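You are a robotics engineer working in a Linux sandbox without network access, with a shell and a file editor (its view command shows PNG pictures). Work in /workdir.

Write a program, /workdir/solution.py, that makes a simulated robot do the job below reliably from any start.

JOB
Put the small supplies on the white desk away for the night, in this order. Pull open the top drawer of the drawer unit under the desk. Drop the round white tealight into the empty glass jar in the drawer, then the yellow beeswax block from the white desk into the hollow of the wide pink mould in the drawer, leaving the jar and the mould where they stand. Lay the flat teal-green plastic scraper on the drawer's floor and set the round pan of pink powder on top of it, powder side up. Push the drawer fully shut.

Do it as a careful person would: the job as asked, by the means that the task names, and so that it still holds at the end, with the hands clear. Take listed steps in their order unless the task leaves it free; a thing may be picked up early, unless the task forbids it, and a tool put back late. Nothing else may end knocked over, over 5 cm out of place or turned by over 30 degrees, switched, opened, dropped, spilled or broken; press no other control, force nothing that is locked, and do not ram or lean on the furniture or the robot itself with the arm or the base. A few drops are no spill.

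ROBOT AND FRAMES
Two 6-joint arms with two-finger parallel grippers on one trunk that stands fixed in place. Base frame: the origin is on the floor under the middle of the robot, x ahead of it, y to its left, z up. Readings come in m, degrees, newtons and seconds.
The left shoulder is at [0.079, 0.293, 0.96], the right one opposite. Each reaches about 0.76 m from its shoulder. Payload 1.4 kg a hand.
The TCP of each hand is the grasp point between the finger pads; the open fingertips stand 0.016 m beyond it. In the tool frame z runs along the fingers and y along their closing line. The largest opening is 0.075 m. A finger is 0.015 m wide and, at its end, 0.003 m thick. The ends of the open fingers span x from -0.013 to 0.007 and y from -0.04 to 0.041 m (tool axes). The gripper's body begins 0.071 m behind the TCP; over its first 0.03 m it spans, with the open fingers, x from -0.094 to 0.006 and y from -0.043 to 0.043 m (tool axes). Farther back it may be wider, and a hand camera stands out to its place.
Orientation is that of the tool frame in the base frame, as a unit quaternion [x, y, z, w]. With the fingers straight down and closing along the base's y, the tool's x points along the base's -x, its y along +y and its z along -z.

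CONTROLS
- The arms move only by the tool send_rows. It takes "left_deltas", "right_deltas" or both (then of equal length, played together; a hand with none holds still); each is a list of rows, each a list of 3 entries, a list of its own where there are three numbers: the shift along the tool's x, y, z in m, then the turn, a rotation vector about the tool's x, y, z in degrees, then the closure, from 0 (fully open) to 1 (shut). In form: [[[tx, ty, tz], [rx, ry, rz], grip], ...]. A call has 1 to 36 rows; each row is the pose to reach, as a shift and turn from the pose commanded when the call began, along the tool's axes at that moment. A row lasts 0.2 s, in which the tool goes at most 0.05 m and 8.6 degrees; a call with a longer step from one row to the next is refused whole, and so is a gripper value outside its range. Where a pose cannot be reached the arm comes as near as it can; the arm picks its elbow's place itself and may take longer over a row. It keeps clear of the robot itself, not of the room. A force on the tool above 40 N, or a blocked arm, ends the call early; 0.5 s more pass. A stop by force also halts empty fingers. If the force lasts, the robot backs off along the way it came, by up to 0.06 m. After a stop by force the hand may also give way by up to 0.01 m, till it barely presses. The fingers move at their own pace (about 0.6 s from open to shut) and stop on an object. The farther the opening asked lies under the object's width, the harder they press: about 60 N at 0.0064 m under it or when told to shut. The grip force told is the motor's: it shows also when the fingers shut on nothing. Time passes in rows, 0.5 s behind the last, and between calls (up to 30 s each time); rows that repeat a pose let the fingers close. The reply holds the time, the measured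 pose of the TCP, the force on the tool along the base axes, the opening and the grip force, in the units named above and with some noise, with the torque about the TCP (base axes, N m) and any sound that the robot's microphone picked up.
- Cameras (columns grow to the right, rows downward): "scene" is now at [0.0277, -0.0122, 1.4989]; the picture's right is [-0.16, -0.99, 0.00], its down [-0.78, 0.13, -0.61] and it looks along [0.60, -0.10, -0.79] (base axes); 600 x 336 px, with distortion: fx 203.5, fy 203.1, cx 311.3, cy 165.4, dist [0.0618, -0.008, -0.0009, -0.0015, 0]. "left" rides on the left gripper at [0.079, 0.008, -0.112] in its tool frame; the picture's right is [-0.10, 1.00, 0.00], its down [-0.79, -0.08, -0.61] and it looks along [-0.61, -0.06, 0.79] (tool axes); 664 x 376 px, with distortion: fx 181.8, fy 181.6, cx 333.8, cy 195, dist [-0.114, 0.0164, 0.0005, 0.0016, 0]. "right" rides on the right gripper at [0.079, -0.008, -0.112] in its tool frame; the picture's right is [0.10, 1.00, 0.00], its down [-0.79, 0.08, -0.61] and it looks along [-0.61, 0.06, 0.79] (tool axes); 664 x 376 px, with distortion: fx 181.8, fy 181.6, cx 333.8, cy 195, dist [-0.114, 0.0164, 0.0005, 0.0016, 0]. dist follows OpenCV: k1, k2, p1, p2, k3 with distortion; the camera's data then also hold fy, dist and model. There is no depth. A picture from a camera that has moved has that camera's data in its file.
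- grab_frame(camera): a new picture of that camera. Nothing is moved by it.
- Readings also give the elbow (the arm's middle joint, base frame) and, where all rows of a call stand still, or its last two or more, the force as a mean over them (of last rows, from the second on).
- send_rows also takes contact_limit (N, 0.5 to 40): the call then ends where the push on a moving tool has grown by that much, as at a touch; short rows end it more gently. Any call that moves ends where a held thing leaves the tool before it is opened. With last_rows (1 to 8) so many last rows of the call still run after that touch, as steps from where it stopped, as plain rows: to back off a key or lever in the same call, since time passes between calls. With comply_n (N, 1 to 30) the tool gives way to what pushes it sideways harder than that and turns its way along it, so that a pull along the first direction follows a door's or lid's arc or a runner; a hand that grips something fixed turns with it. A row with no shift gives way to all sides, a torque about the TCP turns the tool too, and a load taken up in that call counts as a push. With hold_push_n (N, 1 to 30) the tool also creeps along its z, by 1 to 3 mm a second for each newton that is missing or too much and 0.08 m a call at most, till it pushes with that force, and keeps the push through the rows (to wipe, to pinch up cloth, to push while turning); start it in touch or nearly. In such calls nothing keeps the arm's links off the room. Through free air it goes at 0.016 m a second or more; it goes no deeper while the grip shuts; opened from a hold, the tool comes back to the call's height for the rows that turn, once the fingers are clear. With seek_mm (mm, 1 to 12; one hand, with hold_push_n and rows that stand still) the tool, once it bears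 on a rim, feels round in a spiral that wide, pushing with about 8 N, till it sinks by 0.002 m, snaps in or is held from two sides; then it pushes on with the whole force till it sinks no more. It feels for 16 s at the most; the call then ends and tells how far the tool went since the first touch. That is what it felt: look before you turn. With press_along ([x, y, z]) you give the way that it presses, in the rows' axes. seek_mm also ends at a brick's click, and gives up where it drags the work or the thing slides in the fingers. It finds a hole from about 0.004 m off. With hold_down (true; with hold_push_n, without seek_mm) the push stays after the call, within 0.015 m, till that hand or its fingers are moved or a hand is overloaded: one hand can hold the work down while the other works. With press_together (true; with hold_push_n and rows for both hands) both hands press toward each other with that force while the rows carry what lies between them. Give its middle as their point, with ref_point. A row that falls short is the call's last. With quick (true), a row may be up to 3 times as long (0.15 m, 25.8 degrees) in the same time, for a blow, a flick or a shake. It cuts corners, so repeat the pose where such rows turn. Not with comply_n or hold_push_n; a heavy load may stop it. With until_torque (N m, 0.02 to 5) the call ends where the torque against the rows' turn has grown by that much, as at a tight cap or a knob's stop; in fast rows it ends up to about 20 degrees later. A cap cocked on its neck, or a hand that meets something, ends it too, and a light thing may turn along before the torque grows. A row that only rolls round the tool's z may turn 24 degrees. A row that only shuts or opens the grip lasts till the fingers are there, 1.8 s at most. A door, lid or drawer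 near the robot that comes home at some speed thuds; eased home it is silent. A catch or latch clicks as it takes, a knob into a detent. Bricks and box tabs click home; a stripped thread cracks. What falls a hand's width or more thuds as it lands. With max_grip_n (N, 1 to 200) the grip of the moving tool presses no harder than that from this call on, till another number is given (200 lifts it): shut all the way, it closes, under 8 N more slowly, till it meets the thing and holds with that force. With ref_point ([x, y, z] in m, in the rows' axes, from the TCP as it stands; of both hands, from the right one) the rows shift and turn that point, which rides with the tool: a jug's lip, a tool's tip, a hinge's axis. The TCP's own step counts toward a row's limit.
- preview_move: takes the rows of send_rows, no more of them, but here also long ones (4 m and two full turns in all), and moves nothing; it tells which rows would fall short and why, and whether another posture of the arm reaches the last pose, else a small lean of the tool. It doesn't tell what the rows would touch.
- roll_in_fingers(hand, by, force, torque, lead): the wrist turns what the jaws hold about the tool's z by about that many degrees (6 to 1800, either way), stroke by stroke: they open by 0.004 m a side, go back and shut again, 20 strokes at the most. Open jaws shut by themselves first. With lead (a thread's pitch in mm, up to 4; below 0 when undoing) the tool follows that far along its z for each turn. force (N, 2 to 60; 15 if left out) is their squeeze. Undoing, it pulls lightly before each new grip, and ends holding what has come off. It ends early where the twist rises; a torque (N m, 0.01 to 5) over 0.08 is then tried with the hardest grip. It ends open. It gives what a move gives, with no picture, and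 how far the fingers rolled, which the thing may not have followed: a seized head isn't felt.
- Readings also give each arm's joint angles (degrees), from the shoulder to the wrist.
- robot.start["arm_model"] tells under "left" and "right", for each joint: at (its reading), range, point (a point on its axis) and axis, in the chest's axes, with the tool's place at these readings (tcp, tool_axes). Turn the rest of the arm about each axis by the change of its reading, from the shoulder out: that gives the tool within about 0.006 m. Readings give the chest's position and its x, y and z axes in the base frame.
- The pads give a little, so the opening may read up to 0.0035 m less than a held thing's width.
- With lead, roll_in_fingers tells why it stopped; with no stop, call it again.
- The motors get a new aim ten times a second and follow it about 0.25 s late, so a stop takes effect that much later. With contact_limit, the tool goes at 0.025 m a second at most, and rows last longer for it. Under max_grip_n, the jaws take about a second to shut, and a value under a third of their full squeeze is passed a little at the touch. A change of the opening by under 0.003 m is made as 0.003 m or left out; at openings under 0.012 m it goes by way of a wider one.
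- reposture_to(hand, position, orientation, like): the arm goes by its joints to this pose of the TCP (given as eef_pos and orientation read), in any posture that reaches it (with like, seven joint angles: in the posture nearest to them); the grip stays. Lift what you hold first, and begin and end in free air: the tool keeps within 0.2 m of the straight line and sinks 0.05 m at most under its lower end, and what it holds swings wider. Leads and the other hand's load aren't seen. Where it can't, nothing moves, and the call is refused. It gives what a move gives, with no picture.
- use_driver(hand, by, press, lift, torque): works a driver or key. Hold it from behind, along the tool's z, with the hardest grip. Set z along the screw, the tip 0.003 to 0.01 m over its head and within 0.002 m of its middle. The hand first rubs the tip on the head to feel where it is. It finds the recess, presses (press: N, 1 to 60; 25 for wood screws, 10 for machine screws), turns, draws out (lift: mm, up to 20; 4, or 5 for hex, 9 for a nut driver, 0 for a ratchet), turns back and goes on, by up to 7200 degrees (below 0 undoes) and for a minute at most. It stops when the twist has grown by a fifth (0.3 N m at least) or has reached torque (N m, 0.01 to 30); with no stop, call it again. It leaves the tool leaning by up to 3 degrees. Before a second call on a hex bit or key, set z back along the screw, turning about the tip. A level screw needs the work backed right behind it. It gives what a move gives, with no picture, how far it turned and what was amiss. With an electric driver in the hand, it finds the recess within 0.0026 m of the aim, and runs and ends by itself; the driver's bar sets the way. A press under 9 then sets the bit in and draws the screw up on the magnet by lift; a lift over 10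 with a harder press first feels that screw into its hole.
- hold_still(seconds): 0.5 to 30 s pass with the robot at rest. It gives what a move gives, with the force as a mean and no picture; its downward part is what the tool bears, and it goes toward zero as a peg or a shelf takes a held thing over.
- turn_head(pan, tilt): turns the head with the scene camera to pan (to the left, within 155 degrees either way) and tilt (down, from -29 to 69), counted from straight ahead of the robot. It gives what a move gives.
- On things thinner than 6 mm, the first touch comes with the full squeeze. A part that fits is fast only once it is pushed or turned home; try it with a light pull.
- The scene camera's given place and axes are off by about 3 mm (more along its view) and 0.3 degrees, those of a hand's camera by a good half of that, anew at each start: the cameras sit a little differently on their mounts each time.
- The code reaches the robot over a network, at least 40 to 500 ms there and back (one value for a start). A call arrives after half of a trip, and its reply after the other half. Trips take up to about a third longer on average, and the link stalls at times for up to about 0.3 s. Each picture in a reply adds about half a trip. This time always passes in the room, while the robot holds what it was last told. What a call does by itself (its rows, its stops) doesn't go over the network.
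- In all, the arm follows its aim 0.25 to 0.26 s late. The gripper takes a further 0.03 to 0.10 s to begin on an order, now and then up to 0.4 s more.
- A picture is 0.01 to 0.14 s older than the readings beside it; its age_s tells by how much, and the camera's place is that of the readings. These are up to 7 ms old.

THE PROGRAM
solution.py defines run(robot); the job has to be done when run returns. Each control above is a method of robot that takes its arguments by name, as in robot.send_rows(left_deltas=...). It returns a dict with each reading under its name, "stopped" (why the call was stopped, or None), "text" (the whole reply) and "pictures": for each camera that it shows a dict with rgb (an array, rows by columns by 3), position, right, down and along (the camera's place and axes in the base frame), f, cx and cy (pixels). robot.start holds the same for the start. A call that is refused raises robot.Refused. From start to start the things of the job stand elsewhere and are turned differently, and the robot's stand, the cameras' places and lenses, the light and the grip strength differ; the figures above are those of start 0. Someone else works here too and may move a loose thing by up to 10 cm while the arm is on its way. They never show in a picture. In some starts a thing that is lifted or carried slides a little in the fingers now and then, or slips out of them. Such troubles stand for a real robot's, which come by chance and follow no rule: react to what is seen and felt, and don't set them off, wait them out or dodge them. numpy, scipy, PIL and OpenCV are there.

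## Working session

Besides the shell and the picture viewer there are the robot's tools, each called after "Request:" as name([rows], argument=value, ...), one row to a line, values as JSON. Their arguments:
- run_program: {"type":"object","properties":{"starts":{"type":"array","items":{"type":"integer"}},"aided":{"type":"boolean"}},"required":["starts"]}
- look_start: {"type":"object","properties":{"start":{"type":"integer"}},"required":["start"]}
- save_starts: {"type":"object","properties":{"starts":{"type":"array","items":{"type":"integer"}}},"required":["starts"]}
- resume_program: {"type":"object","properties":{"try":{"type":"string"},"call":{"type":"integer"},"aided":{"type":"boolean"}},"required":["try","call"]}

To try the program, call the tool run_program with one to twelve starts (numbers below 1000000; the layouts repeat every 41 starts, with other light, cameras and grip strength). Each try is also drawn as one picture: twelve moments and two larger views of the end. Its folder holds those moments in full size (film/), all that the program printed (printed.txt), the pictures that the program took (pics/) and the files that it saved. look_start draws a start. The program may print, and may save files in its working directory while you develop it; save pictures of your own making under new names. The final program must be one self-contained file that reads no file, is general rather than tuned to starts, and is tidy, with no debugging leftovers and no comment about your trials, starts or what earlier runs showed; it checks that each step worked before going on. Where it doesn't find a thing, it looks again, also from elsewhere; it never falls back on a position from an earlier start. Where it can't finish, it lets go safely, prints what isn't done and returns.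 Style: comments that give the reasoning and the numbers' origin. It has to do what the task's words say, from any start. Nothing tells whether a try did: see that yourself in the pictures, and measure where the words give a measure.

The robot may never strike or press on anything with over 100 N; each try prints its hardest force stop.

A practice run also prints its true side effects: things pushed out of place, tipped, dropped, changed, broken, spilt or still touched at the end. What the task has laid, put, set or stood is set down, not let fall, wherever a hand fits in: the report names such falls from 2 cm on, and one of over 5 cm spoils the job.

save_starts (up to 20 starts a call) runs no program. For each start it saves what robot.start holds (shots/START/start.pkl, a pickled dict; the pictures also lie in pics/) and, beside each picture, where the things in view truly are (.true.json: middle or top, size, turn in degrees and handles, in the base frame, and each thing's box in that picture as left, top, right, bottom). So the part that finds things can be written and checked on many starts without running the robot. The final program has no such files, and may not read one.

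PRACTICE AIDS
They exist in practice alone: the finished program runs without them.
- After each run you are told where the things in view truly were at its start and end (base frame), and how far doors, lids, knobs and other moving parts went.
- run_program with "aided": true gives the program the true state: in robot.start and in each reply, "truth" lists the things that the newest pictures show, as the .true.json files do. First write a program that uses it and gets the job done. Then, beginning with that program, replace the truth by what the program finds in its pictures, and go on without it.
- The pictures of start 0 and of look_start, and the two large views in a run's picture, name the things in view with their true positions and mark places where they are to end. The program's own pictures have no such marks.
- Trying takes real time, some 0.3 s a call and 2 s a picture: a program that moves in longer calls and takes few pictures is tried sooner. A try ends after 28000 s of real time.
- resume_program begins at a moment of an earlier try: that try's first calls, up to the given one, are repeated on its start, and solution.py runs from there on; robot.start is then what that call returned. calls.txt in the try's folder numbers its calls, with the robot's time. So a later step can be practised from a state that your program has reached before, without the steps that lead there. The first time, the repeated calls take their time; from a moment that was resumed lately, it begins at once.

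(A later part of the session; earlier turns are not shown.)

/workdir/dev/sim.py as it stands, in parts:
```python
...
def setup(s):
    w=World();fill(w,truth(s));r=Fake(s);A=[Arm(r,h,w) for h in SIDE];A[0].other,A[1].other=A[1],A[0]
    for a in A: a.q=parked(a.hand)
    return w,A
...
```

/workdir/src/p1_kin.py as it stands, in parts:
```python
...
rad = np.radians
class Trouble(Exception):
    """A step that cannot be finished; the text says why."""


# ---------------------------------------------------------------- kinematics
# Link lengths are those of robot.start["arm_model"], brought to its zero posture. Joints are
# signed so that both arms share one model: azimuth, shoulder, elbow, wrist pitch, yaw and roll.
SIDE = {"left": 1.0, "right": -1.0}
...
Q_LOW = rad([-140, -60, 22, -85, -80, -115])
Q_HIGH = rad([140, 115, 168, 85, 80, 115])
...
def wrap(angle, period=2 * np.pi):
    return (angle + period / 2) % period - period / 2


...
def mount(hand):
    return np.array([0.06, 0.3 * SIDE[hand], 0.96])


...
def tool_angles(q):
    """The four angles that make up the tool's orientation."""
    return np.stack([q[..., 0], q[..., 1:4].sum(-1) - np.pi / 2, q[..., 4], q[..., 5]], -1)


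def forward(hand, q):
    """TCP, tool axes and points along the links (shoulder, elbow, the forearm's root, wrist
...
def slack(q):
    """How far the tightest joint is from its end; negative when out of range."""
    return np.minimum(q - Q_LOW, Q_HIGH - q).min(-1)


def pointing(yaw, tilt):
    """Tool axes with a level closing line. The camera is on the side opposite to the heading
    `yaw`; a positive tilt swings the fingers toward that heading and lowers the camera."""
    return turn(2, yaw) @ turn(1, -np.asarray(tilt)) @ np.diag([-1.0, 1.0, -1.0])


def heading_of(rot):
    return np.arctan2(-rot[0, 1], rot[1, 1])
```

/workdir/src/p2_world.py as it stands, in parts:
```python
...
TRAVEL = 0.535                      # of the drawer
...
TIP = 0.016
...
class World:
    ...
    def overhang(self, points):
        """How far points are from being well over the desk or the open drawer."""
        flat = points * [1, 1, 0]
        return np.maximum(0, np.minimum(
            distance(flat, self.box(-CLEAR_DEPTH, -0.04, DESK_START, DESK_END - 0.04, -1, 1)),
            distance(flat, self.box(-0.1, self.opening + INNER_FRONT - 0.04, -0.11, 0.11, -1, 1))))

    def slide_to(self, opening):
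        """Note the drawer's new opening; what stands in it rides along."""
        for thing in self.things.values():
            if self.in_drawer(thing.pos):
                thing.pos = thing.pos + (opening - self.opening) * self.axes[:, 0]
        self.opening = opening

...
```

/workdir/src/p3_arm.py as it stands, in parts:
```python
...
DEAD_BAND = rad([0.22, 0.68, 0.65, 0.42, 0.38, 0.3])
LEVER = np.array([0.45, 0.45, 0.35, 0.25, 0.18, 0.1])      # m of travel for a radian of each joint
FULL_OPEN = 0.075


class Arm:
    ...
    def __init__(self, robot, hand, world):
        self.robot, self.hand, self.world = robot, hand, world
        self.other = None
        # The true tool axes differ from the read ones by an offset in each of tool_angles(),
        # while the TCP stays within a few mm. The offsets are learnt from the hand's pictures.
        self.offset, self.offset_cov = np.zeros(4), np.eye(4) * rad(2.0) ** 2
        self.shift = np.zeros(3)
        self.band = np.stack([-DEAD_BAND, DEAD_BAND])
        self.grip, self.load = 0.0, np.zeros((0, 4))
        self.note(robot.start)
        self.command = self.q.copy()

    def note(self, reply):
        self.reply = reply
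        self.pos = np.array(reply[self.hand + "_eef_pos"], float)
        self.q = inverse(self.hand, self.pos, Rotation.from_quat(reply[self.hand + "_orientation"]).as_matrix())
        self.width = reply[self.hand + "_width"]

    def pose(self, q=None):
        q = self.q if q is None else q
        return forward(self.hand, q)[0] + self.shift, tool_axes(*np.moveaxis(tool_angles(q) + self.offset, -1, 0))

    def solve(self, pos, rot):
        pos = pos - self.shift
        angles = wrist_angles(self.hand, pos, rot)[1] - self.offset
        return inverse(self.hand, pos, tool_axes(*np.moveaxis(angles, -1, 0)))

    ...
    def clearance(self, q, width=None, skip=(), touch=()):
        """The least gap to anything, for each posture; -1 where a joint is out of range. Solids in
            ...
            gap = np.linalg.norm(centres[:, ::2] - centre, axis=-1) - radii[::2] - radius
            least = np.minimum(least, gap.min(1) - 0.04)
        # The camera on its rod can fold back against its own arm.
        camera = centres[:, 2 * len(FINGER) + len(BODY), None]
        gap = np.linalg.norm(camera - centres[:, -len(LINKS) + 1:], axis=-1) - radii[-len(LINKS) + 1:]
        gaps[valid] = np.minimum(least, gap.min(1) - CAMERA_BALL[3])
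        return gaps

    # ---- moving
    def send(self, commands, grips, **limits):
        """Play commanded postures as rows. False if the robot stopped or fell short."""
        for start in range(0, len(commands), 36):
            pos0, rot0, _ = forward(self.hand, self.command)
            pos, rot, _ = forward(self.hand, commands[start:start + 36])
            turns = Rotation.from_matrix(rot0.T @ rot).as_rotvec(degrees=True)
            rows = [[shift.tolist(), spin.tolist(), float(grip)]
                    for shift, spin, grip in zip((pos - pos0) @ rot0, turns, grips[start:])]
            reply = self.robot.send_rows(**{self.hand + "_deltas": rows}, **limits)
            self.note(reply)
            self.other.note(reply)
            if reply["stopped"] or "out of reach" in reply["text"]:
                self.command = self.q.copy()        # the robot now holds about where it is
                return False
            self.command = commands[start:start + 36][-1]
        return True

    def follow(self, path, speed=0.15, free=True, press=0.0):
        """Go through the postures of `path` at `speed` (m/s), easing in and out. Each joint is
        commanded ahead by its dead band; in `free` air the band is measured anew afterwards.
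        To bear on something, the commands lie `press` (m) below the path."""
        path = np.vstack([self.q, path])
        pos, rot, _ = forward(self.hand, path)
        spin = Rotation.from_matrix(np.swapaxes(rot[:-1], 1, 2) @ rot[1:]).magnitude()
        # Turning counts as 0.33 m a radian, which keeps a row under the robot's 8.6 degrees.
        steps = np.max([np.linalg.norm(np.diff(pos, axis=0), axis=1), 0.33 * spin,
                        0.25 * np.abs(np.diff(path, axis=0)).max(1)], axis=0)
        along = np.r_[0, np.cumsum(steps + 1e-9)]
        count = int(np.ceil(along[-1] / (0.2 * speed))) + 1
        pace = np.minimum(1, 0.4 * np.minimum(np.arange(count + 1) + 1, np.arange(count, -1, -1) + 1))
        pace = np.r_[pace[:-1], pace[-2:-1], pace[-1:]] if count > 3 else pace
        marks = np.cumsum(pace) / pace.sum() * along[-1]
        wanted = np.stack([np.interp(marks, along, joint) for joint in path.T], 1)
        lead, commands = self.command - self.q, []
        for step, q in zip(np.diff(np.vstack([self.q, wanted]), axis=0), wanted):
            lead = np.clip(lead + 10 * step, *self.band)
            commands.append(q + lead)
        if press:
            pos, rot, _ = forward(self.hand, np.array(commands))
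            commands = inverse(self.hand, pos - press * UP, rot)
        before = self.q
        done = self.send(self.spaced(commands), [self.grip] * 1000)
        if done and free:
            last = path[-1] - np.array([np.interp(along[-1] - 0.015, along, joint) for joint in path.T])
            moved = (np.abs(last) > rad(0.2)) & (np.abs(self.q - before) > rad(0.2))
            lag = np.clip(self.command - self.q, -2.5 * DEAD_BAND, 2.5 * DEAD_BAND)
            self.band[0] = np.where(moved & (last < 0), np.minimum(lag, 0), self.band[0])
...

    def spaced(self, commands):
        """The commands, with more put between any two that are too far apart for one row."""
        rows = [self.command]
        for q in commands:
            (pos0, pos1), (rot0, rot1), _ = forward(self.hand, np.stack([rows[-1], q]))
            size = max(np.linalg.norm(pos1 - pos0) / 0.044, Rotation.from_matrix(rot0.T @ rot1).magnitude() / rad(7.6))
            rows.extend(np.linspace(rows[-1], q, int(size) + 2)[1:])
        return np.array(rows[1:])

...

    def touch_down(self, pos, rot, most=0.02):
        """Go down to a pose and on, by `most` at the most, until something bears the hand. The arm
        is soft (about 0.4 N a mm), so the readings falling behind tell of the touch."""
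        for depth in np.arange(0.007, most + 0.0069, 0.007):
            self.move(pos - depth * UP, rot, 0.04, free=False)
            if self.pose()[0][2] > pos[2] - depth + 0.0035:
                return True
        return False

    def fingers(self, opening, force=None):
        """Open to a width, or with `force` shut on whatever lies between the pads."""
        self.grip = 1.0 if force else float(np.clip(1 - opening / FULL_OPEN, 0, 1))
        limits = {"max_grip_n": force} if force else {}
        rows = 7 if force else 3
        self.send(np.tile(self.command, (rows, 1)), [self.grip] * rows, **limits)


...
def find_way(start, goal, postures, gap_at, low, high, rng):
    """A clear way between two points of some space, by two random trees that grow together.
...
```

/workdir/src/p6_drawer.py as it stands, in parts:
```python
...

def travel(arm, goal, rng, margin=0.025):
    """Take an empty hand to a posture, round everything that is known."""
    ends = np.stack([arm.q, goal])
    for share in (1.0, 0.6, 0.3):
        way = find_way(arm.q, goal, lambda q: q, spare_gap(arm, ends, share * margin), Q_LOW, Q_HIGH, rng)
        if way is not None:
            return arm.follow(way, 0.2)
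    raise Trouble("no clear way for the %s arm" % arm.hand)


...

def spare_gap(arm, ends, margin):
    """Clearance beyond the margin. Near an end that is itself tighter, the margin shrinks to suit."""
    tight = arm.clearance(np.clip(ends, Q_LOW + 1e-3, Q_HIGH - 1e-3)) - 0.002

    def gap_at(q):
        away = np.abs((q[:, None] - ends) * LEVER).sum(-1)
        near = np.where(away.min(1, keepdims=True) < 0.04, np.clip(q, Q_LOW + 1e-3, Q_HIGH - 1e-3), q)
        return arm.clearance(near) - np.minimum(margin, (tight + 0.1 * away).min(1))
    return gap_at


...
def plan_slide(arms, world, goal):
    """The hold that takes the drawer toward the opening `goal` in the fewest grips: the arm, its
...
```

```bash
cd /workdir; python3 - <<'E'
s=open('/workdir/src/p3_arm.py').read()
s=s.replace('''FULL_OPEN = 0.075
''','''STIFFNESS = np.array([80, 80, 80, 20, 10, 10.0])           # N m a radian, from how the tool gives under a push
FULL_OPEN = 0.075
''')
s=s.replace('''        # The true tool axes differ from the read ones by an offset in each of tool_angles(),
        # while the TCP stays within a few mm. The offsets are learnt from the hand's pictures.
''','''        # The true tool axes differ from the read ones by an offset in each of tool_angles(), and
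        # the true TCP lies up to 15 mm higher or lower. Both are learnt from the hand's pictures.
''')
old=s[s.index('        if press:\n'):s.index('    def spaced')]
new='''        before, commands = self.q, commands + press * self.give(wanted)[0]
        done = self.send(self.spaced(commands), [self.grip] * 1000)
        if done and free:
            # A lag beyond what friction explains means that the robot's command is not where it was thought.
            lag = np.clip(self.command - self.q, -3 * DEAD_BAND, 3 * DEAD_BAND)
            self.command = self.q + lag
            last = path[-1] - np.array([np.interp(along[-1] - 0.015, along, joint) for joint in path.T])
            moved = (np.abs(last) > rad(0.2)) & (last * (self.q - before) > rad(0.2) * np.abs(last))
            self.band[0] += 0.5 * (moved & (last < 0)) * (np.clip(lag, -2 * DEAD_BAND, 0) - self.band[0])
            self.band[1] += 0.5 * (moved & (last > 0)) * (np.clip(lag, 0, 2 * DEAD_BAND) - self.band[1])
        return done

    def give(self, q):
        """The change of command that makes the fingertips press straight down with 1 N, and how far
        that would take them in free air."""
        pos, rot, _ = forward(self.hand, q[..., None, :] + 1e-5 * np.eye(7, 6))
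        height = pos[..., 2] + TIP * rot[..., 2, 2]
        lever = (height[..., :6] - height[..., 6:]) / 1e-5
        return -lever / STIFFNESS, (lever ** 2 / STIFFNESS).sum(-1)

'''
s=s.replace(old,new).replace("To bear on something, the commands lie `press` (m) below the path.","The fingertips bear down with `press` (N).")
old=s[s.index('    def touch_down'):s.index('    def fingers')]
new='''    def settle(self, pos, rot, within=0.0015):
        """Work off what friction has left of the way to a pose, joint by joint."""
        goal = np.clip(self.solve(pos, rot), Q_LOW - rad(2), Q_HIGH + rad(2))
        for _ in range(6):
            error, lead = goal - self.q, self.command - self.q
            if np.linalg.norm(self.pose(goal)[0] - self.pose()[0]) < within:
                return
            # A joint that has to turn back first crosses most of its dead band.
            back = (np.abs(error * LEVER) > 0.0005) & (lead * np.sign(error) < 0.4 * DEAD_BAND)
            lead = np.clip(np.where(back, 0.4 * DEAD_BAND * np.sign(error), lead), -4 * DEAD_BAND, 4 * DEAD_BAND)
            rows = self.spaced([goal + lead] * 2)
            if not self.send(rows, [self.grip] * len(rows)):
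                return

    def bear_down(self, most):
        """Sink in steps of 7 mm, by `most` at the most, until something bears the hand. Friction hides
        the force of so light a touch, but the readings falling behind tell of it. The first step does
        not count, as joints that turn back stand still in it."""
        start = self.pose()[0][2]
        for step in range(int(most / 0.007) + 3):
            before, (change, sink) = self.pose()[0][2], self.give(self.q)
            self.send(self.command + np.linspace(0, 0.007 / sink, 3)[1:, None] * change, [self.grip] * 2)
            if step and before - self.pose()[0][2] < 0.0025:
                return True
            if start - self.pose()[0][2] > most:
                break
        return False

'''
s=s.replace(old,new)
s=s.replace('''        self.width = reply[self.hand + "_width"]
''','''        self.width = reply[self.hand + "_width"]
''')
s=s.replace('''            if reply["stopped"] or "out of reach" in reply["text"]:
                self.command = self.q.copy()        # the robot now holds about where it is
                return False
            self.command = commands[start:start + 36][-1]
        return True
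''','''            halted = reply["stopped"] or "out of reach" in reply["text"]
            self.command = self.q.copy() if halted else commands[start:start + 36][-1]      # a halt resets it
            if self.held and (self.width < self.held - 0.008 or "left the tool" in (reply["stopped"] or "")):
                self.held, self.load = 0.0, np.zeros((0, 4))
                raise Slipped
            if halted:
                return False
        return True
''')
s=s.replace('''        self.grip, self.load = 0.0, np.zeros((0, 4))
''','''        self.grip = 0.0
        self.held, self.load = 0.0, np.zeros((0, 4))        # the width of what it carries, and its spheres
''').replace("        self.reply = reply\n","")
s=s.replace('''    # ---- moving
    def send(''','''    def can_reach(self, pos, rot, skip, touch):
        """Whether a planned pose is still good after a correction; a little less room will do."""
        q = self.solve(pos, rot)
        return slack(q) > -rad(2) and self.clearance(np.clip(q, Q_LOW + 1e-3, Q_HIGH - 1e-3), None, skip, touch) > -0.003

    # ---- moving
    def send(''')
open('/workdir/src/p3_arm.py','w').write(s)

s=open('/workdir/src/p1_kin.py').read()
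s=s.replace('''the text says why."""
''','''the text says why."""


class Slipped(Exception):
    """What a hand carried is no longer in it."""
''')
open('/workdir/src/p1_kin.py','w').write(s)

s=open('/workdir/src/p6_drawer.py').read()
old=s[s.index('def travel'):s.index('def spare_gap')]
new='''def travel(arm, goal, rng):
    """Take an empty hand to a posture, round everything that is known."""
    for margin in (0.03, 0.03, 0.018, 0.018, 0.008, 0.008):
        way = find_way(arm.q, goal, lambda q: q, spare_gap(arm, np.stack([arm.q, goal]), margin), Q_LOW, Q_HIGH, rng)
        if way is not None and (arm.follow(way, 0.2) or np.abs((arm.q - goal) * LEVER).sum() < 0.04):
            return
    raise Trouble("the %s arm finds no clear way" % arm.hand)


def carry(arm, pos, heading, tilt, rng):
    """Take a held thing to a pose, with the closing line level all the way. Where it can be done, the
    way stays low over the desk and the drawer, so that nothing could fall to the floor."""
    base = mount(arm.hand) * [1, 1, 0]

    def polar(p, yaw, lean):
        bearing = np.arctan2(*(p - base)[1::-1])
        return np.array([bearing, np.hypot(*(p - base)[:2]), p[2], wrap(yaw - bearing), lean])

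    def postures(x):
        p = base + np.stack([x[:, 1] * np.cos(x[:, 0]), x[:, 1] * np.sin(x[:, 0]), x[:, 2]], 1)
        return np.clip(arm.solve(p, pointing(x[:, 0] + x[:, 3], x[:, 4])), Q_LOW - rad(2), Q_HIGH + rad(2))

    # Each try allows more: less room, a way beside the furniture, a higher one, and a lean of the hand.
    for margin, beside, top, sway in ((0.02, 0.005, 0.87, 0.01), (0.012, 0.005, 0.87, 0.15), (0.012, 0.04, 0.9, 0.3),
                                      (0.01, 1.0, 0.95, 0.3), (0.004, 1.0, 1.0, 0.5), (0.002, 1.0, 1.0, 0.5)):
        here, rot = arm.pose()
        ends = np.stack([polar(here, heading_of(rot), tilt_of(rot)), polar(pos, heading, tilt)])
        over, spare = arm.world.overhang(np.stack([here, pos])).max() + beside, spare_gap(arm, postures(ends), margin)
        way = find_way(*ends, postures, lambda q: np.minimum(spare(q), over - arm.world.overhang(arm.pose(q)[0])),
                       np.array([-2.0, 0.12, 0.56, -2.2, ends[:, 4].min() - sway]),
                       np.array([2.0, 0.72, top, 2.2, ends[:, 4].max() + sway]), rng)
        if way is not None and (arm.follow(way, 0.15) or np.linalg.norm(arm.pose()[0] - pos) < 0.025):
            return
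    raise Trouble("the %s arm finds no clear way" % arm.hand)


'''
s=s.replace(old,new)
open('/workdir/src/p6_drawer.py','w').write(s)
s=open('/workdir/src/p1_kin.py').read()
s=s.replace('''    return np.arctan2(-rot[0, 1], rot[1, 1])
''','''    return np.arctan2(-rot[0, 1], rot[1, 1])


def tilt_of(rot):
    return np.arctan2(-rot[2, 0], -rot[2, 2])
''')
open('/workdir/src/p1_kin.py','w').write(s)
E
cat > /tmp/t5.py <<'E'
exec(open('/workdir/dev/sim.py').read())
print(tilt_of(pointing(.3,.4)),heading_of(pointing(.3,.4)))
from collections import Counter
C=Counter()
for s in range(40):
    w,A=setup(s);o=[]
    for goal in (TRAVEL,0):
        while abs(w.opening-goal)>.01:
            p=plan_slide(A,w,goal)
            if p is None: o.append('NONE');break
            o.append(f"{p[0].hand[0]}{'b' if p[3]<.013 else 'P'}{p[4]:.2f}");w.slide_to(p[4])
    C[(round(np.degrees(w.heading)/45)*45,' '.join(o))]+=1
for k in sorted(C): print(k,C[k])
E
time python3 /tmp/t5.py
```

```text
0.4 0.3
(-135, 'lb0.12 rb0.54 rb0.15 lb0.00') 5
(-135, 'lb0.18 rb0.54 rb0.21 lb0.00') 1
(-135, 'rb0.15 rb0.54 rb0.18 rb0.00') 1
(-135, 'rb0.54 rb0.00') 9
(-90, 'lb0.15 rb0.54 rb0.15 lb0.00') 1
(-90, 'lb0.18 rb0.54 rb0.18 lb0.00') 3
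(-90, 'lb0.21 rb0.54 rb0.21 lb0.00') 2
(-90, 'lb0.24 rb0.54 rb0.24 lb0.00') 3
(-90, 'rb0.54 rb0.00') 8
(90, 'rb0.09 lb0.54 lb0.09 rb0.00') 1
(90, 'rb0.15 lb0.54 lb0.15 rb0.00') 2
(90, 'rb0.18 lb0.54 lb0.18 rb0.00') 1
(90, 'rb0.24 lb0.54 lb0.24 rb0.00') 1
(90, 'rb0.27 lb0.54 lb0.27 rb0.00') 1
(135, 'lb0.54 lb0.00') 1
real	0m44.303s
user	0m44.157s
sys	0m0.236s
```

```bash
cd /workdir && ls -la . src dev && cat build.sh && wc -l src/*
```

```text
.:
total 124
drwxr-xr-x  9 agent agent  4096 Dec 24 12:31 .
drwxr-xr-x 22 root  root   4096 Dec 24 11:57 ..
drwxr-xr-x  2 agent agent  4096 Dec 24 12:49 __pycache__
-rwxr-xr-x  1 agent agent   259 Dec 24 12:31 build.sh
drwxr-xr-x  2 agent agent  4096 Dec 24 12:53 dev
-rw-r--r--  1 agent agent  1084 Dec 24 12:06 kin0.py
drwxr-xr-x  2 agent agent  4096 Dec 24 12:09 pics
drwxr-xr-x 17 agent agent  4096 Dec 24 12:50 runs
drwxr-xr-x 42 agent agent  4096 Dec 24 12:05 shots
-rw-r--r--  1 agent agent 62816 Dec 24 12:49 solution.py
drwxr-xr-x  2 agent agent  4096 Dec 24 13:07 src
drwxr-xr-x  3 agent agent  4096 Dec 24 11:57 start0
-rw-r--r--  1 agent agent   925 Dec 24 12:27 t.py
-rw-r--r--  1 agent agent   713 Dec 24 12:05 tab.py

dev:
total 60
drwxr-xr-x 2 agent agent 4096 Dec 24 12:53 .
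drwxr-xr-x 9 agent agent 4096 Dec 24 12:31 ..
-rw-r--r-- 1 agent agent  718 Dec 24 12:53 cache.py
-rw-r--r-- 1 agent agent 2010 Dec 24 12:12 cam.py
-rw-r--r-- 1 agent agent 1371 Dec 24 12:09 ex.py
-rw-r--r-- 1 agent agent 1304 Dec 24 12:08 ex1.py
-rw-r--r-- 1 agent agent 1047 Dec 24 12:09 ex2.py
-rw-r--r-- 1 agent agent 1044 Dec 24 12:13 ex3.py
-rw-r--r-- 1 agent agent 1097 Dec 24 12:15 ex4.py
-rw-r--r-- 1 agent agent 2292 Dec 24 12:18 fit0.py
-rw-r--r-- 1 agent agent 1714 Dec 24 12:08 kin.py
-rw-r--r-- 1 agent agent 2117 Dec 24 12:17 man.py
-rw-r--r-- 1 agent agent  705 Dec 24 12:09 mos.py
-rw-r--r-- 1 agent agent 3672 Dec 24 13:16 sim.py
-rw-r--r-- 1 agent agent  629 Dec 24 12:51 tr.py

src:
total 116
drwxr-xr-x 2 agent agent  4096 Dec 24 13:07 .
drwxr-xr-x 9 agent agent  4096 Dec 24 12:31 ..
-rw-r--r-- 1 agent agent  1912 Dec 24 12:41 dev_a.py
-rw-r--r-- 1 agent agent  1225 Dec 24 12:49 dev_b.py
-rw-r--r-- 1 agent agent  2251 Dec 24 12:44 dev_log.py
-rw-r--r-- 1 agent agent  4680 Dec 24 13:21 p1_kin.py
-rw-r--r-- 1 agent agent  7564 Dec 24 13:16 p2_world.py
-rw-r--r-- 1 agent agent 14176 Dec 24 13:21 p3_arm.py
-rw-r--r-- 1 agent agent 13787 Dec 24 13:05 p4_view.py
-rw-r--r-- 1 agent agent 17990 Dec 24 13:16 p5_find.py
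-rw-r--r-- 1 agent agent  7056 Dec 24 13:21 p6_drawer.py
-rw-r--r-- 1 agent agent  9539 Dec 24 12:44 p7_plan.py
-rw-r--r-- 1 agent agent  8029 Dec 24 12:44 p8_job.py
#!/bin/sh
# ./build.sh dev_a  -> development build;  ./build.sh  -> final program
cd /workdir
if [ -n "$1" ]; then cat src/p*.py src/dev_log.py src/$1.py > solution.py; else cat src/p*.py | grep -v '\.say(' > solution.py; fi
python3 -m py_compile solution.py
   37 src/dev_a.py
   22 src/dev_b.py
   39 src/dev_log.py
  128 src/p1_kin.py
  134 src/p2_world.py
  255 src/p3_arm.py
  251 src/p4_view.py
  299 src/p5_find.py
  124 src/p6_drawer.py
  164 src/p7_plan.py
  171 src/p8_job.py
 1624 total
```

```bash
cd /workdir && cat src/p1*.py src/p2*.py
```

```text
import numpy as np
import cv2
from scipy.ndimage import gaussian_filter, gaussian_filter1d, map_coordinates
from scipy.spatial.transform import Rotation

UP = np.array([0.0, 0.0, 1.0])
rad = np.radians


class Trouble(Exception):
    """A step that cannot be finished; the text says why."""


class Slipped(Exception):
    """What a hand carried is no longer in it."""


# ---------------------------------------------------------------- kinematics
# Link lengths are those of robot.start["arm_model"], brought to its zero posture. Joints are
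# signed so that both arms share one model: azimuth, shoulder, elbow, wrist pitch, yaw and roll.
SIDE = {"left": 1.0, "right": -1.0}
UPPER, FORE, FORE_RISE, WRIST = 0.264, 0.245, 0.06, 0.074
WRIST_TO_TCP = np.array([0.044, 0.0, 0.1663])          # tool axes
LINK_TO_TOOL = np.array([[0, 0, 1.0], [0, 1, 0], [-1, 0, 0]])
# The joints' ranges less 3 degrees; the elbow stays 8 degrees short of straight (13.8).
Q_LOW = rad([-140, -60, 22, -85, -80, -115])
Q_HIGH = rad([140, 115, 168, 85, 80, 115])


def turn(axis, angle):
    """Rotation matrices about x (0), y (1) or z (2), for any array of angles."""
    c, s = np.cos(angle), np.sin(angle)
    i, j = (axis + 1) % 3, (axis + 2) % 3
    m = np.zeros(np.shape(angle) + (3, 3))
    m[..., axis, axis] = 1
    m[..., i, i] = m[..., j, j] = c
    m[..., j, i], m[..., i, j] = s, -s
    return m


def unit(v):
    return v / np.maximum(np.linalg.norm(v, axis=-1, keepdims=True), 1e-12)


def wrap(angle, period=2 * np.pi):
    return (angle + period / 2) % period - period / 2


def apply(rot, v):
    return (rot @ np.asarray(v, float)[..., None])[..., 0]


def combos(*axes):
    """All combinations of the given values, as flat arrays."""
    return [g.ravel() for g in np.meshgrid(*axes, indexing="ij")]


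def mount(hand):
    return np.array([0.06, 0.3 * SIDE[hand], 0.96])


def tool_axes(azimuth, pitch, yaw, roll):
    return turn(2, azimuth) @ turn(1, pitch) @ turn(2, yaw) @ turn(0, roll) @ LINK_TO_TOOL


def tool_angles(q):
    """The four angles that make up the tool's orientation."""
    return np.stack([q[..., 0], q[..., 1:4].sum(-1) - np.pi / 2, q[..., 4], q[..., 5]], -1)


def forward(hand, q):
    """TCP, tool axes and points along the links (shoulder, elbow, the forearm's root, wrist
    pitch joint, wrist centre, wrist yaw motor)."""
    base = turn(2, q[..., 0])
    upper = base @ turn(1, q[..., 1])
    fore = upper @ turn(1, q[..., 2] - np.pi / 2)
    link = fore @ turn(1, q[..., 3])
    shoulder = mount(hand) + 0.02 * base[..., 0]
    elbow = shoulder + UPPER * upper[..., 2]
    root = elbow + FORE_RISE * fore[..., 2]
    pitch = root + FORE * fore[..., 0]
    wrist = pitch + WRIST * link[..., 0]
    rot = link @ turn(2, q[..., 4]) @ turn(0, q[..., 5]) @ LINK_TO_TOOL
    points = np.stack([shoulder, elbow, root, pitch, wrist, wrist + 0.052 * link[..., 2]], -2)
    return wrist + rot @ WRIST_TO_TCP, rot, points


def wrist_angles(hand, pos, rot):
    wrist = pos - rot @ WRIST_TO_TCP - mount(hand)
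    azimuth = np.arctan2(wrist[..., 1], wrist[..., 0])
    m = turn(2, -azimuth) @ rot @ LINK_TO_TOOL.T
    return wrist, np.stack([azimuth, np.arctan2(-m[..., 2, 0], m[..., 0, 0]),
                            np.arcsin(np.clip(m[..., 1, 0], -1, 1)),
                            np.arctan2(-m[..., 1, 2], m[..., 1, 1])], -1)


def inverse(hand, pos, rot):
    """Joint angles, elbow up. Beyond the reach the elbow reads straight, which is out of range."""
    wrist, angles = wrist_angles(hand, pos, rot)
    azimuth, pitch, yaw, roll = np.moveaxis(angles, -1, 0)
    r = np.hypot(wrist[..., 0], wrist[..., 1]) - 0.02 - WRIST * np.cos(pitch)
    z = wrist[..., 2] + WRIST * np.sin(pitch)
    fore = np.hypot(FORE, FORE_RISE)
    bend = np.arccos(np.clip((r * r + z * z - UPPER ** 2 - fore ** 2) / (2 * UPPER * fore), -1, 1))
    shoulder = np.arctan2(r, z) - np.arctan2(fore * np.sin(bend), UPPER + fore * np.cos(bend))
    elbow = bend + np.arctan2(FORE_RISE, FORE)
    return np.stack([azimuth, shoulder, elbow, pitch - shoulder - elbow + np.pi / 2, yaw, roll], -1)


def slack(q):
    """How far the tightest joint is from its end; negative when out of range."""
    return np.minimum(q - Q_LOW, Q_HIGH - q).min(-1)


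def pointing(yaw, tilt):
    """Tool axes with a level closing line. The camera is on the side opposite to the heading
    `yaw`; a positive tilt swings the fingers toward that heading and lowers the camera."""
    return turn(2, yaw) @ turn(1, -np.asarray(tilt)) @ np.diag([-1.0, 1.0, -1.0])


def heading_of(rot):
    return np.arctan2(-rot[0, 1], rot[1, 1])


def tilt_of(rot):
    return np.arctan2(-rot[2, 0], -rot[2, 2])


# ------------------------------------------------------------------ the room
# The furniture was measured in calibrated pictures. Its place and heading are found anew at
# every start. The desk frame has its origin on the floor under the shut top handle, with `a`
# the way the drawer opens, `u` along the desk's edge (toward its free end) and z up.
DESK_TOP, DESK_EDGE, DESK_END, DESK_START = 0.75, -0.002, 0.236, -0.98
CLEAR_DEPTH = 0.34                  # the strip in front of the cord, where the supplies lie
TRAVEL = 0.535                      # of the drawer
BAR_Z, BAR_WIDTH = 0.57, 0.012      # the handle
PANEL_FACE, PANEL_BACK, PANEL_FOOT, PANEL_TOP, PANEL_HALF = -0.04, -0.058, 0.504, 0.637, 0.2
FLOOR_Z, WALL_TOP, INNER_HALF, INNER_FRONT, INNER_BACK = 0.537, 0.608, 0.16, -0.068, -0.614
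# Length, width, height and corner radius of the loose things.
SIZE = {"tealight": (0.038, 0.038, 0.017, 0.019), "block": (0.045, 0.03, 0.016, 0.002),
        "scraper": (0.075, 0.05, 0.007, 0.005), "pan": (0.05, 0.05, 0.012, 0.025),
        "jar": (0.063, 0.063, 0.068, 0.0315), "mould": (0.11, 0.11, 0.035, 0.015)}
BYSTANDERS = {"roller": DESK_TOP, "pegs": FLOOR_Z}      # a red tape roller and wooden pegs, and what they lie on

# The hand as spheres (x, y, z, radius in tool axes), from pictures of it. A finger is a triangular
# plate that thickens from 3 mm at the tip to 24 mm at the root; its y counts from the pad.
TIP = 0.016
FINGER = np.array([[0.004, 0.002, 0.014, 0.002], [-0.004, 0.002, 0.014, 0.002],
                   [0.002, 0.005, -0.004, 0.005], [-0.017, 0.005, -0.004, 0.005],
                   [-0.001, 0.008, -0.026, 0.008], [-0.034, 0.008, -0.026, 0.008],
                   [-0.004, 0.012, -0.05, 0.012], [-0.045, 0.012, -0.05, 0.012],
                   [-0.083, 0.012, -0.062, 0.012]])
BODY = np.array([[x, y, -0.074, 0.014] for x in (-0.082, -0.044, -0.006) for y in (-0.032, 0, 0.032)]
                + [[-0.044, 0, z, 0.034] for z in (-0.105, -0.135, -0.17)]
                + [[-0.085, 0, -0.1, 0.016], [0.01, 0, -0.122, 0.012], [0.045, 0, -0.122, 0.012]])
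CAMERA_BALL = np.array([0.086, 0.008, -0.121, 0.018])
SIGHT = np.array([-0.26, 0.0, 0.966])   # a line of sight that passes well clear of the fingertips
TIPS = 8                            # the first spheres of a hand are those of its fingertips
# The arm as spheres: between which two points of forward(), how far along, and the radius.
LINKS = np.array([[5, 5, 0, 0.043], [3, 4, 0.5, 0.04], [3, 3, 0, 0.045], [2, 3, 0.8, 0.038],
                  [2, 3, 0.6, 0.038], [2, 3, 0.4, 0.038], [2, 3, 0.2, 0.04], [2, 2, 0, 0.045],
                  [1, 1, 0, 0.05], [0, 1, 0.75, 0.04]])


class Thing:
    """A loose thing: the middle of its foot (base frame) and the heading of its long side."""

    def __init__(self, name, pos, yaw=0.0, size=None):
        self.name, self.pos, self.yaw = name, np.array(pos, float), float(yaw)
        self.length, self.width, self.height, self.corner = size or SIZE[name]
        self.round = self.width == 2 * self.corner

    def corners(self, margin=0.0):
        """Of its box, widened by a margin; the upper four last."""
        z, x, y = combos([0, self.height], np.array([-1, 1]) * (self.length / 2 + margin),
                         np.array([-1, 1]) * (self.width / 2 + margin))
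        return self.pos + np.stack([x, y, z], 1) @ turn(2, self.yaw).T

    def solid(self):
        return (*self.pos[:2], self.yaw, self.length / 2, self.width / 2, self.corner,
                self.pos[2], self.pos[2] + self.height)


def distance(points, solid):
    """Signed distance to an upright prism (x, y, yaw, half length, half width, corner radius,
    bottom, top)."""
    x, y, yaw, half_l, half_w, corner, low, high = solid
    dx, dy, c, s = points[..., 0] - x, points[..., 1] - y, np.cos(yaw), np.sin(yaw)
    a = np.abs(c * dx + s * dy) - (half_l - corner)
    b = np.abs(c * dy - s * dx) - (half_w - corner)
    flat = np.sqrt(np.maximum(a, 0) ** 2 + np.maximum(b, 0) ** 2) + np.minimum(np.maximum(a, b), 0) - corner
    tall = np.maximum(low - points[..., 2], points[..., 2] - high)
    return np.sqrt(np.maximum(flat, 0) ** 2 + np.maximum(tall, 0) ** 2) + np.minimum(np.maximum(flat, tall), 0)


class World:
    """What is known of the room."""

    def __init__(self):
        self.origin, self.heading = None, 0.0
        self.opening = 0.0
        self.things = {}

    @property
    def axes(self):
        return turn(2, self.heading)

    def point(self, a, u, z):
        return self.origin + np.stack(np.broadcast_arrays(a, u, z), -1) @ self.axes.T

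    def local(self, points):
        return (points - self.origin) @ self.axes

    def box(self, a0, a1, u0, u1, z0, z1):
        x, y, _ = self.point((a0 + a1) / 2, (u0 + u1) / 2, 0.0)
        return x, y, self.heading, (a1 - a0) / 2, (u1 - u0) / 2, 0.0, z0, z1

    def in_drawer(self, pos):
        return pos[2] < PANEL_TOP

    def overhang(self, points):
        """How far points are from being well over the desk or the open drawer."""
        flat = points * [1, 1, 0]
        return np.maximum(0, np.minimum(
            distance(flat, self.box(-CLEAR_DEPTH, -0.04, DESK_START, DESK_END - 0.04, -1, 1)),
            distance(flat, self.box(-0.1, self.opening + INNER_FRONT - 0.04, -0.11, 0.11, -1, 1))))

    def slide_to(self, opening):
        """Note the drawer's new opening; what stands in it rides along."""
        for thing in self.things.values():
            if self.in_drawer(thing.pos):
                thing.pos = thing.pos + (opening - self.opening) * self.axes[:, 0]
        self.opening = opening

    def solids(self, skip=()):
        """The obstacles by name: the robot's own stand, the furniture and the loose things. The
        "strip" stands for things on the desk that have been moved since they were seen."""
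        found = {"platform": (0.04, 0, 0, 0.115, 0.41, 0, 0.865, 0.9),
                 "column": (0, 0, 0, 0.07, 0.07, 0.07, 0, 1.6)}
        if self.origin is not None:
            s = self.opening
            found.update(
                desk=self.box(-1.0, DESK_EDGE, -1.6, DESK_END, 0.725, DESK_TOP),
                strip=self.box(-CLEAR_DEPTH, DESK_EDGE, -0.6, DESK_END, DESK_TOP, DESK_TOP + 0.018),
                cord=self.box(-0.39, -CLEAR_DEPTH, -0.5, 0.2, DESK_TOP, 0.76),
                clutter=self.box(-1.0, -0.385, -1.6, DESK_END, DESK_TOP, 0.875),
                shelf=self.box(-1.0, -0.68, -1.6, 0.0, DESK_TOP, 1.25),
                side_desk=self.box(-0.33, 1.2, -1.6, DESK_START, 0.0, 0.9),
                unit=self.box(-0.7, PANEL_FACE, -0.205, DESK_END, 0.0, 0.65),
                low_handle=self.box(PANEL_FACE, 0.006, -0.085, 0.085, 0.39, 0.42),
                panel=self.box(s + PANEL_BACK, s + PANEL_FACE, -PANEL_HALF, PANEL_HALF, PANEL_FOOT, PANEL_TOP),
                handle=self.box(s + PANEL_FACE, s + 0.006, -0.085, 0.085, BAR_Z - 0.006, BAR_Z + 0.006))
            if s > 0.02:
                found.update(
                    floor=self.box(PANEL_FACE, s + PANEL_FACE, -0.175, 0.175, 0.51, FLOOR_Z),
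                    front_wall=self.box(s + INNER_FRONT, s + PANEL_BACK, -0.175, 0.175, 0.51, WALL_TOP),
                    near_wall=self.box(PANEL_FACE, s + PANEL_FACE, -0.175, -INNER_HALF, 0.51, WALL_TOP),
                    far_wall=self.box(PANEL_FACE, s + PANEL_FACE, INNER_HALF, 0.175, 0.51, WALL_TOP))
        found.update({name: thing.solid() for name, thing in self.things.items()})
        return {name: solid for name, solid in found.items() if name not in skip}
```

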